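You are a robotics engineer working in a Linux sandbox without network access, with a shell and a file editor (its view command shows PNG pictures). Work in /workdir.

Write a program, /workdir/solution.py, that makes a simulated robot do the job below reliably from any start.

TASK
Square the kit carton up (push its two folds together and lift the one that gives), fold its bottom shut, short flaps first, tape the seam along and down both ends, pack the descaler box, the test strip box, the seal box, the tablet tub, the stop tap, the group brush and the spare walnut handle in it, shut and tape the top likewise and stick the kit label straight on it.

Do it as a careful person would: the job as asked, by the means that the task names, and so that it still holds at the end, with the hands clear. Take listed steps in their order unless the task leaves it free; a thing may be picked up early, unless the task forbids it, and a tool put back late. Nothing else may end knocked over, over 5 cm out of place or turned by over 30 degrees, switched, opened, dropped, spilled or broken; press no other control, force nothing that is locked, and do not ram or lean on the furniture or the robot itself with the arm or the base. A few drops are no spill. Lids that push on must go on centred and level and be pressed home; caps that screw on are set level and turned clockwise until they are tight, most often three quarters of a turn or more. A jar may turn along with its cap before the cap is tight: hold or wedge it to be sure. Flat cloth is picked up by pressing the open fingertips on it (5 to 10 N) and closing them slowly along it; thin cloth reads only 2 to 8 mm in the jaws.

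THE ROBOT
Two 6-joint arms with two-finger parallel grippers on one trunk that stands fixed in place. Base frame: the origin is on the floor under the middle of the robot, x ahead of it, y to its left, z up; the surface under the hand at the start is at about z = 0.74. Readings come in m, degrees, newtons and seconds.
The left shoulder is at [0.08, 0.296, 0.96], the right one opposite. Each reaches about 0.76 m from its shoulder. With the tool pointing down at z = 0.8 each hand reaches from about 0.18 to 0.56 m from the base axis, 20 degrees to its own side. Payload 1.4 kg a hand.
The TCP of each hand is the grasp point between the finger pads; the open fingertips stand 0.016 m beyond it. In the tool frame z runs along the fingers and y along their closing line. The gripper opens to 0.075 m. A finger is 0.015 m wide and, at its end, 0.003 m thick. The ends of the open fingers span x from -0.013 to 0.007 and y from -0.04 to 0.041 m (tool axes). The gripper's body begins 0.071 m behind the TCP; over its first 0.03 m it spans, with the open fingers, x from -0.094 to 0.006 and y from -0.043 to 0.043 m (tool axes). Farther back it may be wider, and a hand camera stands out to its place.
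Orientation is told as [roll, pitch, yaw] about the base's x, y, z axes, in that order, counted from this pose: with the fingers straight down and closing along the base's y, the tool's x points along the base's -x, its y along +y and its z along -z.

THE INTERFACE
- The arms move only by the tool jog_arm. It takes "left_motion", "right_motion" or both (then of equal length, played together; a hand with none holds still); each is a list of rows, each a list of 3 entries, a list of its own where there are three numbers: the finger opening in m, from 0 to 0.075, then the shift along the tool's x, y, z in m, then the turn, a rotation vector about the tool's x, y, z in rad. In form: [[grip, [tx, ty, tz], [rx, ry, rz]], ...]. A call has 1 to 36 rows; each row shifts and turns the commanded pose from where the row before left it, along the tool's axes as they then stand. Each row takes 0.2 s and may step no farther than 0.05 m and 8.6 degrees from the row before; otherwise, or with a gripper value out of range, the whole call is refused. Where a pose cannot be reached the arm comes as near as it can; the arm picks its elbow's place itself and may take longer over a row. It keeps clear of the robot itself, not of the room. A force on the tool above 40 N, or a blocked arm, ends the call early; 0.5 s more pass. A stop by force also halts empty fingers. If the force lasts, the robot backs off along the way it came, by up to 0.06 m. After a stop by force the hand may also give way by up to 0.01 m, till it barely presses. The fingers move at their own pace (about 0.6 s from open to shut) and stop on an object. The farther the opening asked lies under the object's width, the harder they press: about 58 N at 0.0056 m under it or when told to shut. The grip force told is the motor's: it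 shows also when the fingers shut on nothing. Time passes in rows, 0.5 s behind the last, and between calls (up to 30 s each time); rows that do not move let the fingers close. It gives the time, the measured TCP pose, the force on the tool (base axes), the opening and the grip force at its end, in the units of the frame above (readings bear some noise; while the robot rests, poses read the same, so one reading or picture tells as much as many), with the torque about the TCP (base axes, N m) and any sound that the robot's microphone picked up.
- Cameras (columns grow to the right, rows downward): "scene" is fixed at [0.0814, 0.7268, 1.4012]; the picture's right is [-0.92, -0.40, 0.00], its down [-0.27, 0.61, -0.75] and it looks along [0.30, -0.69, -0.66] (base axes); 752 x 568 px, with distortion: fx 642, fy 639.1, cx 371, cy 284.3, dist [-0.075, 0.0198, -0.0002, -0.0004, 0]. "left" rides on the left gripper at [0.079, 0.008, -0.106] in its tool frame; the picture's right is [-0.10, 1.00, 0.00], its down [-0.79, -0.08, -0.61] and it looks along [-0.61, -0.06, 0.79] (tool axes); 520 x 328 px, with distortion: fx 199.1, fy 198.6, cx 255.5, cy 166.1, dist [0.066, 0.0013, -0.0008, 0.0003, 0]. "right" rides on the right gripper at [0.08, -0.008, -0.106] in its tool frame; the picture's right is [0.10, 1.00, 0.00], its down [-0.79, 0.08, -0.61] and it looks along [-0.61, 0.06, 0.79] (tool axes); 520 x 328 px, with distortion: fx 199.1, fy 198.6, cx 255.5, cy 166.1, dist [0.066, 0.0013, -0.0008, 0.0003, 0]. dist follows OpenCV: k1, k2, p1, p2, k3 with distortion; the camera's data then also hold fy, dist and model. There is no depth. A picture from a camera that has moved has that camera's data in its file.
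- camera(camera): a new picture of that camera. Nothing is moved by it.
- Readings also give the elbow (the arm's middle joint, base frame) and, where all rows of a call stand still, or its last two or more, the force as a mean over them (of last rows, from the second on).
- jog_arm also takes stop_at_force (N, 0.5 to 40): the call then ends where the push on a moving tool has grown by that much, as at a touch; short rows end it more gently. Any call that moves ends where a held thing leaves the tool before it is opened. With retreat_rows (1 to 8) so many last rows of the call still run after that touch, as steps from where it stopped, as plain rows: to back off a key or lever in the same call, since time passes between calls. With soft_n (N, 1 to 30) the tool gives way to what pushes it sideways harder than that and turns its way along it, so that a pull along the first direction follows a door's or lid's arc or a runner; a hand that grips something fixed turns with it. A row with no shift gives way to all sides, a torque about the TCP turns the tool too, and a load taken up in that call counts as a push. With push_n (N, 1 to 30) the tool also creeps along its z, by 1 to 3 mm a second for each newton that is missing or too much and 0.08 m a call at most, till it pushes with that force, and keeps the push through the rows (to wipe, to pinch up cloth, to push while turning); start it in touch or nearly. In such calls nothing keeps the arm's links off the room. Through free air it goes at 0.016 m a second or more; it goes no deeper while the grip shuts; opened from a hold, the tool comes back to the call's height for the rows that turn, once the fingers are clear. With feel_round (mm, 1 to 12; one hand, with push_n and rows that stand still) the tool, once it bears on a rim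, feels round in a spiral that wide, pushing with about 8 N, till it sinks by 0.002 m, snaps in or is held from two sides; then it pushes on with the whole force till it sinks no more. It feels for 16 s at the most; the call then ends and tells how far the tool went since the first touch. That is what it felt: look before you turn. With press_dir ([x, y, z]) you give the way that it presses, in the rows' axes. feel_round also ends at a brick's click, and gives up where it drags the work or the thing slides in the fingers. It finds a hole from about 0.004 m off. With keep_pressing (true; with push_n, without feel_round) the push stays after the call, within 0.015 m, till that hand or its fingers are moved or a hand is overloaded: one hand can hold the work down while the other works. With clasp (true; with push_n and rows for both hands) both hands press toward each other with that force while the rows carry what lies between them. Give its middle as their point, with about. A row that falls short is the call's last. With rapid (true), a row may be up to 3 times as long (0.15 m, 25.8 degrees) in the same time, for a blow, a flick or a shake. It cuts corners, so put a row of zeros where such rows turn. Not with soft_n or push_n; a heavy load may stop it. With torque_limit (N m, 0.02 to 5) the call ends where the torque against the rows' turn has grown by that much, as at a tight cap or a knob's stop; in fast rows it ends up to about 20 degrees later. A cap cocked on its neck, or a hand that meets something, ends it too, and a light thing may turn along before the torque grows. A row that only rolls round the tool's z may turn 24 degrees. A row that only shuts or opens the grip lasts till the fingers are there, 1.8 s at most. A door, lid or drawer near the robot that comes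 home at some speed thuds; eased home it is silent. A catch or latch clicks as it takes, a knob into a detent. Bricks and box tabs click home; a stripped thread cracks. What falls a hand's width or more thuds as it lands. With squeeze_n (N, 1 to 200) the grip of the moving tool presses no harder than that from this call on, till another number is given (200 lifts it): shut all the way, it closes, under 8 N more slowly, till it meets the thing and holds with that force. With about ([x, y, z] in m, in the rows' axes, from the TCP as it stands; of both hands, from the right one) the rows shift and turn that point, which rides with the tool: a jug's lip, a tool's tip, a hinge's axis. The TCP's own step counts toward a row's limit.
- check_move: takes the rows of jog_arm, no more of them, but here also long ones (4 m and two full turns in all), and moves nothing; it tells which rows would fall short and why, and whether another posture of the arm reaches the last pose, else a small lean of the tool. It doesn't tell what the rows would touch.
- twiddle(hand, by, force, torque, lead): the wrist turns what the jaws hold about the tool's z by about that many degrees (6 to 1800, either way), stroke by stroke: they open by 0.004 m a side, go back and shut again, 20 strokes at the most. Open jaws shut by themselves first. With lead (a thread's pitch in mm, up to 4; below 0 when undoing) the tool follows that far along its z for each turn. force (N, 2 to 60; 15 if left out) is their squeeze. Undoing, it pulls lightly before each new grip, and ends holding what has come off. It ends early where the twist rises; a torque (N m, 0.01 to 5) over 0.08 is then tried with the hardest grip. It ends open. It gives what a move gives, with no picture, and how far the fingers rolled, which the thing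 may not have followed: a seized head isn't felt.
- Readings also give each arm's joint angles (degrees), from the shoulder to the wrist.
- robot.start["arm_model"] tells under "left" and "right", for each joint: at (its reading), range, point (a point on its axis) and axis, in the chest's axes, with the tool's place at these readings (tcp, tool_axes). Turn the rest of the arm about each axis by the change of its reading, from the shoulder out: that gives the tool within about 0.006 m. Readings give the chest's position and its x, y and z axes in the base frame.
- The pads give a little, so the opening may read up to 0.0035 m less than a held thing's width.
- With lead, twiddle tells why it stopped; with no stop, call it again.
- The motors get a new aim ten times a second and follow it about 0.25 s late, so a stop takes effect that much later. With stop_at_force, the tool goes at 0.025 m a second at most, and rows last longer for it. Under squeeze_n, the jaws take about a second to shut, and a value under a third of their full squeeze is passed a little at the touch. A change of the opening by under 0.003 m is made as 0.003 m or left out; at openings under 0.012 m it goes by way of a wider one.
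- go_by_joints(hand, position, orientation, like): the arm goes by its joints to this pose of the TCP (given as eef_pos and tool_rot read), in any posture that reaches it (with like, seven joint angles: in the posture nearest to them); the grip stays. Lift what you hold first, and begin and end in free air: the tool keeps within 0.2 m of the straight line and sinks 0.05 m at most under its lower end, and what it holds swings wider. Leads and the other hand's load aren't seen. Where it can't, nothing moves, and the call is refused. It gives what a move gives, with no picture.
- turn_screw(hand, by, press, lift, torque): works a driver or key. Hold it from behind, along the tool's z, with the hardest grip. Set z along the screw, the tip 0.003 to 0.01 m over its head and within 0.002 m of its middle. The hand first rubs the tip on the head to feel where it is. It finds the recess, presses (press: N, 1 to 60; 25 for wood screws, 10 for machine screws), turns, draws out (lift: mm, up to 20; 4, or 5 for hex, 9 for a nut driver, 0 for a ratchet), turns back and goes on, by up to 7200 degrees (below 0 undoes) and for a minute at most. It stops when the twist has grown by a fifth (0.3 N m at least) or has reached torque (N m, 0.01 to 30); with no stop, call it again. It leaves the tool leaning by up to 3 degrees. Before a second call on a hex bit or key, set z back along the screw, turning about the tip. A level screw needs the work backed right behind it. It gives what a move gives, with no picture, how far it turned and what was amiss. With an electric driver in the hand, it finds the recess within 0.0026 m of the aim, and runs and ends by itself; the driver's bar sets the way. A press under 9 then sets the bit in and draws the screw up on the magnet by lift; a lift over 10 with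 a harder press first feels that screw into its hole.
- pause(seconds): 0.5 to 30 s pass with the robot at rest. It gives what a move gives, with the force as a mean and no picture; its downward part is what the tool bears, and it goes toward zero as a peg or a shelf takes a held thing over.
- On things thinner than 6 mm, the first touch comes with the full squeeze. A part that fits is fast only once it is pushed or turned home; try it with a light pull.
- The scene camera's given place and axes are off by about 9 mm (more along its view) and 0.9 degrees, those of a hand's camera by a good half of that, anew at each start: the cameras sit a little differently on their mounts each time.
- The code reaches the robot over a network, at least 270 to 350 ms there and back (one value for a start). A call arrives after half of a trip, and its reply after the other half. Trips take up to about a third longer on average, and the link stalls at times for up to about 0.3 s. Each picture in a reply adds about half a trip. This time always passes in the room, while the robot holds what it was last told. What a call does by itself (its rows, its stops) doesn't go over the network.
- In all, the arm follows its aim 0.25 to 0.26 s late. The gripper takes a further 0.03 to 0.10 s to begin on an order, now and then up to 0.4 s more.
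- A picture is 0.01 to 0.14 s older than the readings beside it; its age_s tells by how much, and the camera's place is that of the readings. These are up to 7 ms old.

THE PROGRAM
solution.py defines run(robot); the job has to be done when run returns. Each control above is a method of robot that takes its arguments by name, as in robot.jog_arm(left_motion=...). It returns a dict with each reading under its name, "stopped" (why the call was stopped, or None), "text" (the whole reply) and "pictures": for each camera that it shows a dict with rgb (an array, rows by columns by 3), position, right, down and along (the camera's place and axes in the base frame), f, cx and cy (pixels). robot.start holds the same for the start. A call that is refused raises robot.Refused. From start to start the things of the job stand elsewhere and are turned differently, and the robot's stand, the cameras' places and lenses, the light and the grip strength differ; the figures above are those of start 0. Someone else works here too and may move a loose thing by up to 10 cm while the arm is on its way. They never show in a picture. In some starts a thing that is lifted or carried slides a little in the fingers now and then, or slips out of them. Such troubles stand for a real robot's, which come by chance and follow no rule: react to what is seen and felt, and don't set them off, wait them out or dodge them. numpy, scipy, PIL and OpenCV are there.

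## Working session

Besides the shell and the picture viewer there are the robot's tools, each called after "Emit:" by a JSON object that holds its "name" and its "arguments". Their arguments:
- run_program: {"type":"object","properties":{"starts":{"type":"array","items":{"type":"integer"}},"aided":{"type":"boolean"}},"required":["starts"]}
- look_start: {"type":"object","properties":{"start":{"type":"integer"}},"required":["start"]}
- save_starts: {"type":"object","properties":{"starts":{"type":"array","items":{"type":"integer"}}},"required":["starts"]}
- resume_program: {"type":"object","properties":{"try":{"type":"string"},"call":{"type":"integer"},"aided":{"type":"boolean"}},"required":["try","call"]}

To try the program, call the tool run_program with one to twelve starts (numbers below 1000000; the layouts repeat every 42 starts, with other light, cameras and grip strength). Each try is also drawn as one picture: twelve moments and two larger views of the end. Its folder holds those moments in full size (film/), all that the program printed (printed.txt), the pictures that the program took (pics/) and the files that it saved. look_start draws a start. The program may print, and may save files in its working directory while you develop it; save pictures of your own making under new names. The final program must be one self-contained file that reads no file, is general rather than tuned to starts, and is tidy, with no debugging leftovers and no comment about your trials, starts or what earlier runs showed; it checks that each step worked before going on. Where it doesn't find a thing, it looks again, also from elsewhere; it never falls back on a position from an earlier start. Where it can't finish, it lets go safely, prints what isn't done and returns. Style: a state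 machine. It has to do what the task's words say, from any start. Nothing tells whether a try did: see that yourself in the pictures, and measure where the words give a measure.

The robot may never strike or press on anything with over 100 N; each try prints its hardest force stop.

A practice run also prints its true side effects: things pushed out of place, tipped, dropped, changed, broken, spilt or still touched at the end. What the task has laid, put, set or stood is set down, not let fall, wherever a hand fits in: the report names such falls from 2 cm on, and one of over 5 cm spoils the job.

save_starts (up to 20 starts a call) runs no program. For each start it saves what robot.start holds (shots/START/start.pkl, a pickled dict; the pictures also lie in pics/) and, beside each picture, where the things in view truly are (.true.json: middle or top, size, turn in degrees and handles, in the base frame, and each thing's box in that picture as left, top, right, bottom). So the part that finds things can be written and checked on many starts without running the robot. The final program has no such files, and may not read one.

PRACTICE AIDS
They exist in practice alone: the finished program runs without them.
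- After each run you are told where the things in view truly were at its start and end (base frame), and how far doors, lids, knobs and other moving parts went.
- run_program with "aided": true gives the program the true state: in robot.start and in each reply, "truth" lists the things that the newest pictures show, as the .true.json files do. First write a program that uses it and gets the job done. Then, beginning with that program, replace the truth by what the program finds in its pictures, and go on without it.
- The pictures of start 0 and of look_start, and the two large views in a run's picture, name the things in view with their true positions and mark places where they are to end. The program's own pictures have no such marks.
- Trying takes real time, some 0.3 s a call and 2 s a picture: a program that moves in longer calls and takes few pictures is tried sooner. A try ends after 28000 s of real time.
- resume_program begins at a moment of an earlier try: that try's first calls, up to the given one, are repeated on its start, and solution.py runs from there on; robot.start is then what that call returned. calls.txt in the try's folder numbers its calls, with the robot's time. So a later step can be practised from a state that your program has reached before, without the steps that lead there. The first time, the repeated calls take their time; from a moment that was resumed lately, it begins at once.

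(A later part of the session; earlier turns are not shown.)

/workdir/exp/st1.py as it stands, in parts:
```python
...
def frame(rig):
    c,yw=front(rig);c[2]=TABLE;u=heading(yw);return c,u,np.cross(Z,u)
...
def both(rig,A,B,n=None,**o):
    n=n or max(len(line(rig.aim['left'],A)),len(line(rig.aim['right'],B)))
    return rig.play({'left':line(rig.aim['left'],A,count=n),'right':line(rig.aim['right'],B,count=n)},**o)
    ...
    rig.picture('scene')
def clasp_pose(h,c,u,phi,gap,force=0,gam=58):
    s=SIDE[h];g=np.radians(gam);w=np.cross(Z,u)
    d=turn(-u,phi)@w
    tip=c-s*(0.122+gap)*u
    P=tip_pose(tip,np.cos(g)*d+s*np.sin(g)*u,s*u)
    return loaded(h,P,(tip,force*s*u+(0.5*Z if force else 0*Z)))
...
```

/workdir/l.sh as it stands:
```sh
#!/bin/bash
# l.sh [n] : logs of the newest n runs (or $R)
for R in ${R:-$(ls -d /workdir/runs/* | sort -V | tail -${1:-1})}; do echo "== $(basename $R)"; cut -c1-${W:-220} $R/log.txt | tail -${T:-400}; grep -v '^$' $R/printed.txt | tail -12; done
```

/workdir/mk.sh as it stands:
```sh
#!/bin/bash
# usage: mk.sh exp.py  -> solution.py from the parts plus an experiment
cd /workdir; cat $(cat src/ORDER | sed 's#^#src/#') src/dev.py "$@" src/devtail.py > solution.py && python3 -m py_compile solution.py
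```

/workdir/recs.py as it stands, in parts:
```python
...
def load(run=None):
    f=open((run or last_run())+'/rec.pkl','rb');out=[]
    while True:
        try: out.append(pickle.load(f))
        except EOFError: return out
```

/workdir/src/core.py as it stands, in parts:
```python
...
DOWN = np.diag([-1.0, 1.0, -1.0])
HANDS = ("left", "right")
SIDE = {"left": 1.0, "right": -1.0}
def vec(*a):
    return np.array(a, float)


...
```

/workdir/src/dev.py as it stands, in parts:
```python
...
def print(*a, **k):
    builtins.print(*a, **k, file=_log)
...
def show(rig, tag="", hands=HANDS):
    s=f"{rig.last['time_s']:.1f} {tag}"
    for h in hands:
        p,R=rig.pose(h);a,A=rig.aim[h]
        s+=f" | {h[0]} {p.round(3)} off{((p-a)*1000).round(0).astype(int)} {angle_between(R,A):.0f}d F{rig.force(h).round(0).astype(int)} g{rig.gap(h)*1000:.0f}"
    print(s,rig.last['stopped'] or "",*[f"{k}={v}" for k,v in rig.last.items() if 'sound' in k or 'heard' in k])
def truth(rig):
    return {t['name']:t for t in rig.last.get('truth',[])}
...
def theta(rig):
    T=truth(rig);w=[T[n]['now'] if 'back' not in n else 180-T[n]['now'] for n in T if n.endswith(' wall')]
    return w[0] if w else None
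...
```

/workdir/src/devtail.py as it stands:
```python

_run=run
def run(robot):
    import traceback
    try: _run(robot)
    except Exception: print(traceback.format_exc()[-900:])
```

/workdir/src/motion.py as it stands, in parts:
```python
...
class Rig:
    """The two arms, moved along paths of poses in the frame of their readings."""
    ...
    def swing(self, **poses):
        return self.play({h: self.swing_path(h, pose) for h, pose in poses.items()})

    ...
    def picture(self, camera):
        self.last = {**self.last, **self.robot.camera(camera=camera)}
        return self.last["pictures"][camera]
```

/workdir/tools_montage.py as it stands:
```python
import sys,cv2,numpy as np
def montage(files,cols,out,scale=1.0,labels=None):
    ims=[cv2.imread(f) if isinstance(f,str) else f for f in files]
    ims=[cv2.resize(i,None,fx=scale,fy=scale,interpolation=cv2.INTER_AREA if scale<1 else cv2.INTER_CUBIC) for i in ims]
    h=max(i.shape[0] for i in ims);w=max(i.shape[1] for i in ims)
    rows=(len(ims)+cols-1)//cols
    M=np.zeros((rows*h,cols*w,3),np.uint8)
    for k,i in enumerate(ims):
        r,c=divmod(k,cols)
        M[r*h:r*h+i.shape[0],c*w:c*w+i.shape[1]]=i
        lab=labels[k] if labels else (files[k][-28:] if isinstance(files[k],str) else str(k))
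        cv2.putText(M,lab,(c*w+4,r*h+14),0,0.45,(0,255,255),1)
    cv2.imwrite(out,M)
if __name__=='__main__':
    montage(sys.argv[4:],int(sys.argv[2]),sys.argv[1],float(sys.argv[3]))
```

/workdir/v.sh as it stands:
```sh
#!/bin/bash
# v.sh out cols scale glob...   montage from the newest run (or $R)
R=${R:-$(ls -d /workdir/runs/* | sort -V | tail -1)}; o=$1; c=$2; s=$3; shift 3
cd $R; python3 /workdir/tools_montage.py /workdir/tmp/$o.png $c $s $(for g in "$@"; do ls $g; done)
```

Emit:
{"name": "resume_program", "arguments": {"try": "runs/028_start14", "call": 34, "aided": true}}

```text
start 14: the program ran to its end; ended at 129 s after 31 calls; force stops 0; side effects: none; picture: runs/030_start14/film.png
truly, at the start (base frame, m): kit carton middle [0.415, -0.025, 0.742], turned -90.0 degrees; descaler box middle [0.626, 0.173, 0.757], turned 66.0 degrees; kit carton inside top [0.37, -0.025, 0.828], turned -90.0 degrees; test strip box middle [0.344, 0.323, 0.751], turned -66.0 degrees; seal box middle [0.538, 0.19, 0.753], turned -97.0 degrees; tablet tub middle [0.43, 0.33, 0.759], turned 130.0 degrees; stop tap middle [0.59, 0.268, 0.758], turned 49.0 degrees; group brush middle [0.644, 0.07, 0.755], turned -170.0 degrees; spare walnut handle middle [0.637, -0.099, 0.754], turned 162.0 degrees; kit label middle [0.645, -0.25, 0.815], turned -90.0 degrees; kit carton back bottom flap middle [0.321, -0.195, 0.752], turned to 0.0 degrees (shut 90.0, open 0.0); kit carton front bottom flap middle [0.321, -0.025, 0.742], turned to 0.0 degrees (shut 90.0, open 0.0); kit carton left bottom flap middle [0.325, 0.01, 0.749], turned to 0.0 degrees (shut 90.0, open 0.0); kit carton right bottom flap middle [0.325, -0.23, 0.745], turned to -0.0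 degrees (shut 90.0, open 0.0); kit carton back wall middle [0.415, -0.195, 0.752], turned to 178.0 degrees (shut 90.0, open 0.0); kit carton left wall middle [0.415, 0.01, 0.749], turned to 2.0 degrees (shut 90.0, open 0.0)
truly, at the end (base frame, m): kit carton middle [0.427, 0.038, 0.742], turned -90.0 degrees; descaler box middle [0.626, 0.173, 0.757], turned 66.0 degrees; test strip box middle [0.344, 0.323, 0.751], turned -66.0 degrees; seal box middle [0.54, 0.213, 0.753], turned -92.0 degrees; tablet tub middle [0.43, 0.33, 0.76], turned 130.0 degrees; group brush middle [0.644, 0.07, 0.755], turned -170.0 degrees; spare walnut handle middle [0.637, -0.099, 0.754], turned 162.0 degrees; kit label middle [0.645, -0.25, 0.815], turned -90.0 degrees; kit carton right wall middle [0.426, -0.085, 0.829], turned to 89.2 degrees (shut 90.0, open 0.0); kit carton left wall middle [0.428, 0.159, 0.829], turned to 89.2 degrees (shut 90.0, open 0.0); kit carton left top flap middle [0.518, 0.158, 0.829], turned to 0.9 degrees (shut 90.0, open 0.0); kit carton right top flap middle [0.516, -0.085, 0.828], turned to -0.0 degrees (shut 90.0, open 0.0); kit carton right bottom flap middle [0.337, -0.084, 0.828], turned to -0.1 degrees (shut 90.0, open 0.0); kit carton left bottom flap middle [0.338, 0.16, 0.829], turned to -0.1 degrees (shut 90.0, open 0.0); kit carton back wall middle [0.427, 0.036, 0.915], turned to 90.8 degrees (shut 90.0, open 0.0); kit carton back top flap middle [0.521, 0.035, 0.915], turned to 0.5 degrees (shut 90.0, open 0.0)
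truly, parts that move: kit carton back bottom flap turns from 90 (shut) to 0 (open) degrees: 0 at the start, 0 to 0.4 on the way, 0.4 at the end; kit carton front bottom flap turns from 90 (shut) to 0 (open) degrees: 0 at the start, 0 to 0 on the way, 0 at the end; kit carton left bottom flap turns from 90 (shut) to 0 (open) degrees: 0 at the start, -0.1 to 0 on the way, -0.1 at the end; kit carton right bottom flap turns from 90 (shut) to 0 (open) degrees: -0 at the start, -0.1 to -0 on the way, -0.1 at the end; kit carton back wall turns from 90 (shut) to 0 (open) degrees: 178 at the start, 86.6 to 178 on the way, 90.8 at the end; kit carton left wall turns from 90 (shut) to 0 (open) degrees: 2 at the start, 2 to 93.4 on the way, 89.2 at the end; kit carton right wall turns from 90 (shut) to 0 (open) degrees: 93.4 at the start, 74.9 to 93.4 on the way, 89.2 at the end; kit carton right top flap turns from 90 (shut) to 0 (open) degrees: -0.1 at the start, -0.1 to -0 on the way, -0 at the end
```

```bash
cd /workdir && ./l.sh; ls $(ls -d runs/* | tail -1)/pics | grep png | tr '\n' ' '; ./v.sh a 3 0.9 'pics/04[0-9]_*t.png' 'pics/05[0-9]_*t.png'
```

```text
== 030_start14
95.9 clasp 6 | l [0.427 0.17  0.846] off[ 7 12 -4] 2d F[-2  7  2] g75 | r [ 0.416 -0.1    0.855] off[  9 -10   3] 3d F[ 1 -6 -4] g75 
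   C[0.428, 0.036, 0.742] y-91 t0 th=90.6 
98.9 z 0.03 | l [0.429 0.17  0.876] off[ 9 12 -4] 3d F[ 2  4 -2] g75 | r [ 0.416 -0.1    0.883] off[ 10 -11   1] 3d F[ 2 -3 -4] g75 
   th=90.0 
100.4 z 0.03 | l [0.429 0.17  0.876] off[ 9 12 -4] 3d F[ 1  5 -1] g75 | r [ 0.416 -0.1    0.883] off[  9 -11   1] 3d F[ 1 -5 -1] g75 
   th=90.0 
102.2 z 0.0 | l [0.426 0.17  0.848] off[ 7 12 -2] 3d F[0 6 1] g75 | r [ 0.416 -0.1    0.854] off[  9 -11   1] 3d F[-2 -8  4] g75 
   th=89.8 
108.6 clasp 6 | l [0.426 0.169 0.847] off[ 6 12 -3] 2d F[-1  4  2] g0 | r [ 0.415 -0.1    0.854] off[  7 -11   2] 3d F[ 0 -6  0] g0 
   th=87.6 
111.4 z 0.03 | l [0.428 0.17  0.876] off[ 8 12 -4] 2d F[ 3  7 -3] g0 | r [ 0.417 -0.1    0.884] off[ 10 -11   1] 3d F[ 2 -5 -3] g0 
   th=87.4 
112.9 z 0.03 | l [0.427 0.17  0.876] off[ 8 12 -4] 2d F[ 1  5 -1] g0 | r [ 0.417 -0.1    0.883] off[ 10 -11   1] 3d F[ 1 -5 -1] g0 
   th=87.4 
114.6 z 0.0 | l [0.427 0.168 0.86 ] off[ 7 10 10] 2d F[0 4 4] g0 | r [ 0.415 -0.1    0.852] off[  8 -11   0] 3d F[-2 -6  4] g0 
   th=86.1 
121.4 clasp 6 | l [0.432 0.17  0.84 ] off[ 3  9 -3] 1d F[-3  1  2] g75 | r [ 0.421 -0.1    0.852] off[ 5 -6  8] 1d F[ 0 -4  0] g75 
   th=88.6 
124.5 z 0.03 | l [0.432 0.17  0.867] off[ 3  9 -6] 1d F[-3  1  1] g75 | r [ 0.421 -0.1    0.876] off[ 5 -6  3] 1d F[ 2 -2 -2] g75 
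   C[0.427, 0.039, 0.767] y-90 t1 th=89.4 
126.0 z 0.03 | l [0.432 0.17  0.867] off[ 3  9 -6] 1d F[-1  3 -1] g75 | r [ 0.42  -0.1    0.876] off[ 4 -6  3] 1d F[ 1 -4 -1] g75 
   C[0.426, 0.038, 0.767] y-90 t1 th=89.5 
127.7 z 0.0 | l [0.432 0.17  0.84 ] off[ 3  9 -3] 1d F[-2  2  0] g75 | r [ 0.419 -0.1    0.851] off[ 3 -6  8] 1d F[ 0 -4  2] g75 
   C[0.427, 0.038, 0.742] y-90 t0 th=89.2 
049_scene.png 054_left.png 055_right.png 056_scene.png 065_left.png 067_right.png 068_scene.png 077_left.png 078_right.png 079_scene.png ls: cannot access 'pics/04[0-9]_*t.png': No such file or directory
```

```bash
cd /workdir && python3 - <<'E'
import pickle
f=open('runs/030_start14/rec.pkl','rb')
while 1:
    try: r=pickle.load(f)
    except EOFError: break
    print(r['time_s'],r['left_eef_pos'],[(t['name'][11:],t['centre'][2]) for t in r['truth'] if t['name'].endswith('wall')])
E
./v.sh a 3 0.9 'pics/0[5-7]?_left.png' 'pics/0[5-7]?_right.png'
```

```text
92.2 [0.4329, 0.2124, 0.8817] [('right wall', 0.829), ('left wall', 0.829), ('back wall', 0.915)]
93.8 [0.4318, 0.1883, 0.844] [('right wall', 0.829), ('left wall', 0.829), ('back wall', 0.915)]
95.9 [0.4271, 0.1698, 0.8461] [('right wall', 0.829), ('left wall', 0.829), ('back wall', 0.915)]
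98.9 [0.4288, 0.17, 0.8764] [('right wall', 0.829), ('left wall', 0.829), ('back wall', 0.915)]
100.4 [0.4288, 0.1699, 0.8762] [('right wall', 0.829), ('left wall', 0.829), ('back wall', 0.915)]
102.2 [0.4265, 0.1697, 0.8476] [('right wall', 0.829), ('left wall', 0.829), ('back wall', 0.915)]
103.4 [0.4306, 0.1902, 0.8442] [('right wall', 0.829), ('left wall', 0.829), ('back wall', 0.915)]
104.9 [0.4317, 0.2098, 0.883] [('right wall', 0.829), ('left wall', 0.829), ('back wall', 0.915)]
106.5 [0.4331, 0.1875, 0.8441] [('right wall', 0.829), ('left wall', 0.829), ('back wall', 0.915)]
108.6 [0.4262, 0.1694, 0.8467] [('right wall', 0.829), ('left wall', 0.829), ('back wall', 0.915)]
111.4 [0.4276, 0.1696, 0.876] [('right wall', 0.829), ('left wall', 0.829), ('back wall', 0.915)]
112.9 [0.4274, 0.1696, 0.8757] [('right wall', 0.829), ('left wall', 0.829), ('back wall', 0.915)]
114.6 [0.4271, 0.1678, 0.8602] [('right wall', 0.828), ('left wall', 0.829), ('back wall', 0.915)]
115.9 [0.4295, 0.1903, 0.8446] [('left wall', 0.826), ('right wall', 0.825), ('back wall', 0.91)]
117.7 [0.437, 0.2111, 0.8798] [('left wall', 0.826), ('right wall', 0.825), ('back wall', 0.91)]
119.3 [0.4349, 0.1892, 0.8389] [('left wall', 0.826), ('right wall', 0.825), ('back wall', 0.91)]
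121.4 [0.432, 0.1697, 0.8399] [('right wall', 0.829), ('left wall', 0.829), ('back wall', 0.915)]
124.5 [0.4322, 0.1698, 0.8669] [('right wall', 0.853), ('left wall', 0.855), ('back wall', 0.941)]
126.0 [0.4322, 0.1697, 0.8671] [('right wall', 0.853), ('left wall', 0.855), ('back wall', 0.941)]
127.7 [0.4319, 0.1696, 0.8404] [('right wall', 0.829), ('left wall', 0.829), ('back wall', 0.915)]
129.1 [0.4349, 0.1925, 0.8424] [('right wall', 0.829), ('left wall', 0.829), ('back wall', 0.915)]
```

View /workdir/tmp/a.png

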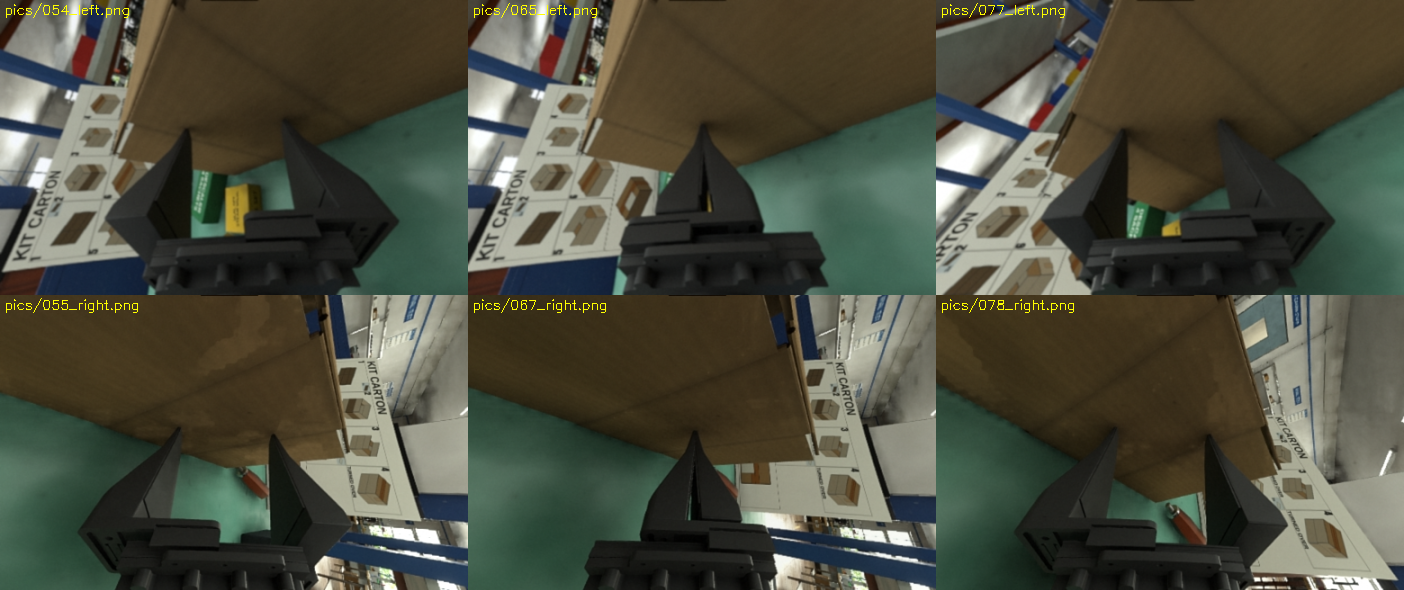

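```bash
cd /workdir && cat >> exp/st1.py <<'E'
def wallz(rig):
    T=truth(rig);return [T[n]['centre'][2] for n in('kit carton left wall','kit carton right wall') if n in T]
E
python3 - <<'E'
s=open('/workdir/exp/st1.py').read()
s=s.replace("force=0,gam=58)","force=0,gam=58,cam=1)").replace("s*np.sin(g)*u,s*u)","s*np.sin(g)*u,cam*s*u)")
open('/workdir/exp/st1.py','w').write(s)
E
cat > exp/e16.py <<'E'
def run(robot):
    rig=Rig(robot);rig.picture('scene')
    c,u,w=frame(rig);c=c+0.115*Z;p0=50
    rig.grip={h:0.06 for h in HANDS}
    for gam,cam in ((74,1),(68,1),(62,1),(50,1),(40,1),(75,-1),(65,-1),(55,-1)):
        cp=lambda h,*a:clasp_pose(h,*a,gam=gam,cam=cam)
        if gam==75:
            rig.swing(**{h:(vec(0.4,0.3*SIDE[h],1.0),DOWN) for h in HANDS})
        rig.swing(**{h:(cp(h,c+0.04*Z,u,p0,0.04)) for h in HANDS})
        both(rig,*[cp(h,c,u,p0,0.015) for h in HANDS])
        F=6
        both(rig,*[cp(h,c,u,p0,0,F) for h in HANDS],n=6);show(rig,f'== {gam} {cam}')
        for z,n in ((0.025,3),(0.0,4)):
            both(rig,*[cp(h,c+z*Z,u,p0,0,F) for h in HANDS],n=n)
            if z: print('    z',wallz(rig),theta(rig))
        both(rig,*[cp(h,c,u,p0,0.02) for h in HANDS])
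E
./mk.sh exp/st1.py exp/e16.py
```

```text
(no output)
```

Emit:
{"name": "resume_program", "arguments": {"try": "runs/028_start14", "call": 34, "aided": true}}

```text
start 14: the program ran to its end; ended at 173 s after 50 calls; force stops 0; side effects: none; picture: runs/031_start14/film.png
truly, at the start (base frame, m): kit carton middle [0.415, -0.025, 0.742], turned -90.0 degrees; descaler box middle [0.626, 0.173, 0.757], turned 66.0 degrees; kit carton inside top [0.37, -0.025, 0.828], turned -90.0 degrees; test strip box middle [0.344, 0.323, 0.751], turned -66.0 degrees; seal box middle [0.538, 0.19, 0.753], turned -97.0 degrees; tablet tub middle [0.43, 0.33, 0.759], turned 130.0 degrees; stop tap middle [0.59, 0.268, 0.758], turned 49.0 degrees; group brush middle [0.644, 0.07, 0.755], turned -170.0 degrees; spare walnut handle middle [0.637, -0.099, 0.754], turned 162.0 degrees; kit label middle [0.645, -0.25, 0.815], turned -90.0 degrees; kit carton back bottom flap middle [0.321, -0.195, 0.752], turned to 0.0 degrees (shut 90.0, open 0.0); kit carton front bottom flap middle [0.321, -0.025, 0.742], turned to 0.0 degrees (shut 90.0, open 0.0); kit carton left bottom flap middle [0.325, 0.01, 0.749], turned to 0.0 degrees (shut 90.0, open 0.0); kit carton right bottom flap middle [0.325, -0.23, 0.745], turned to -0.0 degrees (shut 90.0, open 0.0); kit carton back wall middle [0.415, -0.195, 0.752], turned to 178.0 degrees (shut 90.0, open 0.0); kit carton left wall middle [0.415, 0.01, 0.749], turned to 2.0 degrees (shut 90.0, open 0.0)
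truly, at the end (base frame, m): kit carton middle [0.438, 0.046, 0.742], turned -89.0 degrees; descaler box middle [0.626, 0.173, 0.757], turned 66.0 degrees; test strip box middle [0.344, 0.323, 0.751], turned -66.0 degrees; seal box middle [0.54, 0.21, 0.753], turned -94.0 degrees; tablet tub middle [0.43, 0.33, 0.759], turned 130.0 degrees; stop tap middle [0.59, 0.268, 0.758], turned 49.0 degrees; group brush middle [0.644, 0.07, 0.755], turned -170.0 degrees; spare walnut handle middle [0.637, -0.099, 0.754], turned 162.0 degrees; kit label middle [0.645, -0.25, 0.815], turned -90.0 degrees; kit carton right wall middle [0.439, -0.081, 0.828], turned to 86.6 degrees (shut 90.0, open 0.0); kit carton left wall middle [0.437, 0.163, 0.829], turned to 86.6 degrees (shut 90.0, open 0.0); kit carton left bottom flap middle [0.347, 0.162, 0.829], turned to -0.1 degrees (shut 90.0, open 0.0); kit carton right bottom flap middle [0.349, -0.081, 0.828], turned to 0.8 degrees (shut 90.0, open 0.0); kit carton right top flap middle [0.529, -0.08, 0.828], turned to -0.1 degrees (shut 90.0, open 0.0); kit carton left top flap middle [0.526, 0.163, 0.829], turned to 0.9 degrees (shut 90.0, open 0.0); kit carton back wall middle [0.438, 0.036, 0.915], turned to 93.4 degrees (shut 90.0, open 0.0)
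truly, parts that move: kit carton back bottom flap turns from 90 (shut) to 0 (open) degrees: 0 at the start, 0 to 0.4 on the way, 0.4 at the end; kit carton front bottom flap turns from 90 (shut) to 0 (open) degrees: 0 at the start, 0 to 0 on the way, 0 at the end; kit carton left bottom flap turns from 90 (shut) to 0 (open) degrees: 0 at the start, -0.1 to 0 on the way, -0.1 at the end; kit carton right bottom flap turns from 90 (shut) to 0 (open) degrees: -0 at the start, -0.1 to 0.8 on the way, 0.8 at the end; kit carton back wall turns from 90 (shut) to 0 (open) degrees: 178 at the start, 86.6 to 178 on the way, 93.4 at the end; kit carton left wall turns from 90 (shut) to 0 (open) degrees: 2 at the start, 2 to 93.4 on the way, 86.6 at the end; kit carton right wall turns from 90 (shut) to 0 (open) degrees: 93.4 at the start, 85.8 to 93.4 on the way, 86.6 at the end; kit carton right top flap turns from 90 (shut) to 0 (open) degrees: -0.1 at the start, -0.1 to -0.1 on the way, -0.1 at the end
```

```bash
cd /workdir && ./l.sh
```

```text
== 031_start14
95.9 == 74 1 | l [0.432 0.17  0.855] off[ 3  9 -6] 2d F[ 1  6 -1] g60 | r [ 0.418 -0.1    0.868] off[ 4 -7  6] 1d F[-3 -5  0] g60 
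    z [0.85, 0.847] 92.7
105.3 == 68 1 | l [0.43  0.17  0.858] off[ 4 11 -5] 1d F[ 1  6 -1] g60 | r [ 0.416 -0.1    0.868] off[ 4 -8  4] 1d F[-1 -5  1] g60 
    z [0.851, 0.849] 91.5
114.7 == 62 1 | l [0.429 0.17  0.861] off[ 5 11 -5] 2d F[ 1  6 -1] g60 | r [ 0.415 -0.1    0.87 ] off[ 5 -9  2] 2d F[ 0 -6  1] g60 
    z [0.829, 0.829] 90.9
124.1 == 50 1 | l [0.428 0.169 0.866] off[ 9 15 -5] 3d F[ 1  6 -2] g60 | r [ 0.414 -0.1    0.874] off[  6 -14   0] 3d F[-1 -5  0] g60 
    z [0.829, 0.829] 90.3
133.4 == 40 1 | l [0.428 0.167 0.866] off[11 18 -8] 4d F[ 1  7 -1] g60 | r [ 0.417 -0.097  0.874] off[  9 -17  -5] 5d F[-1 -7  0] g60 
    z [0.829, 0.829] 89.5
!! reach left 19 20 -32.8 [0.436 0.211 0.898] [ -10.8506   31.4076  109.291    58.6716   12.1319 -150.7596]
!! reach left 0 2 -22.9 [0.435 0.199 0.878] [  -8.7542   31.237   114.5442   43.92     11.6038 -140.8805]
!! reach left 0 6 -10.7 [0.433 0.181 0.86 ] [  -5.9349   31.3435  120.4597   26.0118   10.9275 -128.6581]
149.4 == 75 -1 | l [0.403 0.178 0.847] off[-24  22 -19] 32d F[ 3  2 -1] g60 | r [ 0.426 -0.098  0.864] off[14 -9 -4] 8d F[-3 -2  1] g60 
!! reach left 2 3 0.5 [0.427 0.157 0.892] [  -2.3924   24.9566  123.7683   18.4358    8.5431 -117.5056]
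    z [0.829, 0.839] 85.8
!! reach left 0 4 0.5 [0.427 0.157 0.885] [  -2.3924   25.9922  124.1034   17.072     8.5431 -117.5056]
!! reach left 1 2 -16.5 [0.435 0.191 0.858] [  -7.4805   32.712   117.9983   32.7855   11.4572 -134.5476]
!! reach left 0 2 -7.7 [0.434 0.2   0.879] [  -7.9455   24.7689  121.6369   27.8225   15.5218 -125.7126]
158.7 == 65 -1 | l [0.401 0.177 0.851] off[-21  24 -18] 32d F[-1  2  0] g60 | r [ 0.428 -0.096  0.869] off[ 17 -12  -5] 9d F[-2 -3  0] g60 
    z [0.829, 0.828] 86.6
168.0 == 55 -1 | l [0.402 0.175 0.852] off[-19  27 -20] 33d F[1 4 1] g60 | r [ 0.43  -0.093  0.872] off[ 18 -15  -7] 9d F[ 0 -3  2] g60 
    z [0.829, 0.828] 86.3
```

```bash
cd /workdir && ls . src exp && cat mk.sh l.sh v.sh
```

```text
.:
__pycache__
camlib.py
crop.py
exp
kin.py
l.sh
lay.py
mk.sh
pics
recs.py
runs
shots
solution.py
src
start0
tmp
tools_montage.py
v.sh

exp:
e1.py
e10.py
e11.py
e12.py
e13.py
e14.py
e15.py
e16.py
e2.py
e3.py
e4.py
e5.py
e6.py
e7.py
e8.py
e9.py
st1.py

src:
ORDER
core.py
dev.py
devtail.py
motion.py
#!/bin/bash
# usage: mk.sh exp.py  -> solution.py from the parts plus an experiment
cd /workdir; cat $(cat src/ORDER | sed 's#^#src/#') src/dev.py "$@" src/devtail.py > solution.py && python3 -m py_compile solution.py
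#!/bin/bash
# l.sh [n] : logs of the newest n runs (or $R)
for R in ${R:-$(ls -d /workdir/runs/* | sort -V | tail -${1:-1})}; do echo "== $(basename $R)"; cut -c1-${W:-220} $R/log.txt | tail -${T:-400}; grep -v '^$' $R/printed.txt | tail -12; done
#!/bin/bash
# v.sh out cols scale glob...   montage from the newest run (or $R)
R=${R:-$(ls -d /workdir/runs/* | sort -V | tail -1)}; o=$1; c=$2; s=$3; shift 3
cd $R; python3 /workdir/tools_montage.py /workdir/tmp/$o.png $c $s $(for g in "$@"; do ls $g; done)
```

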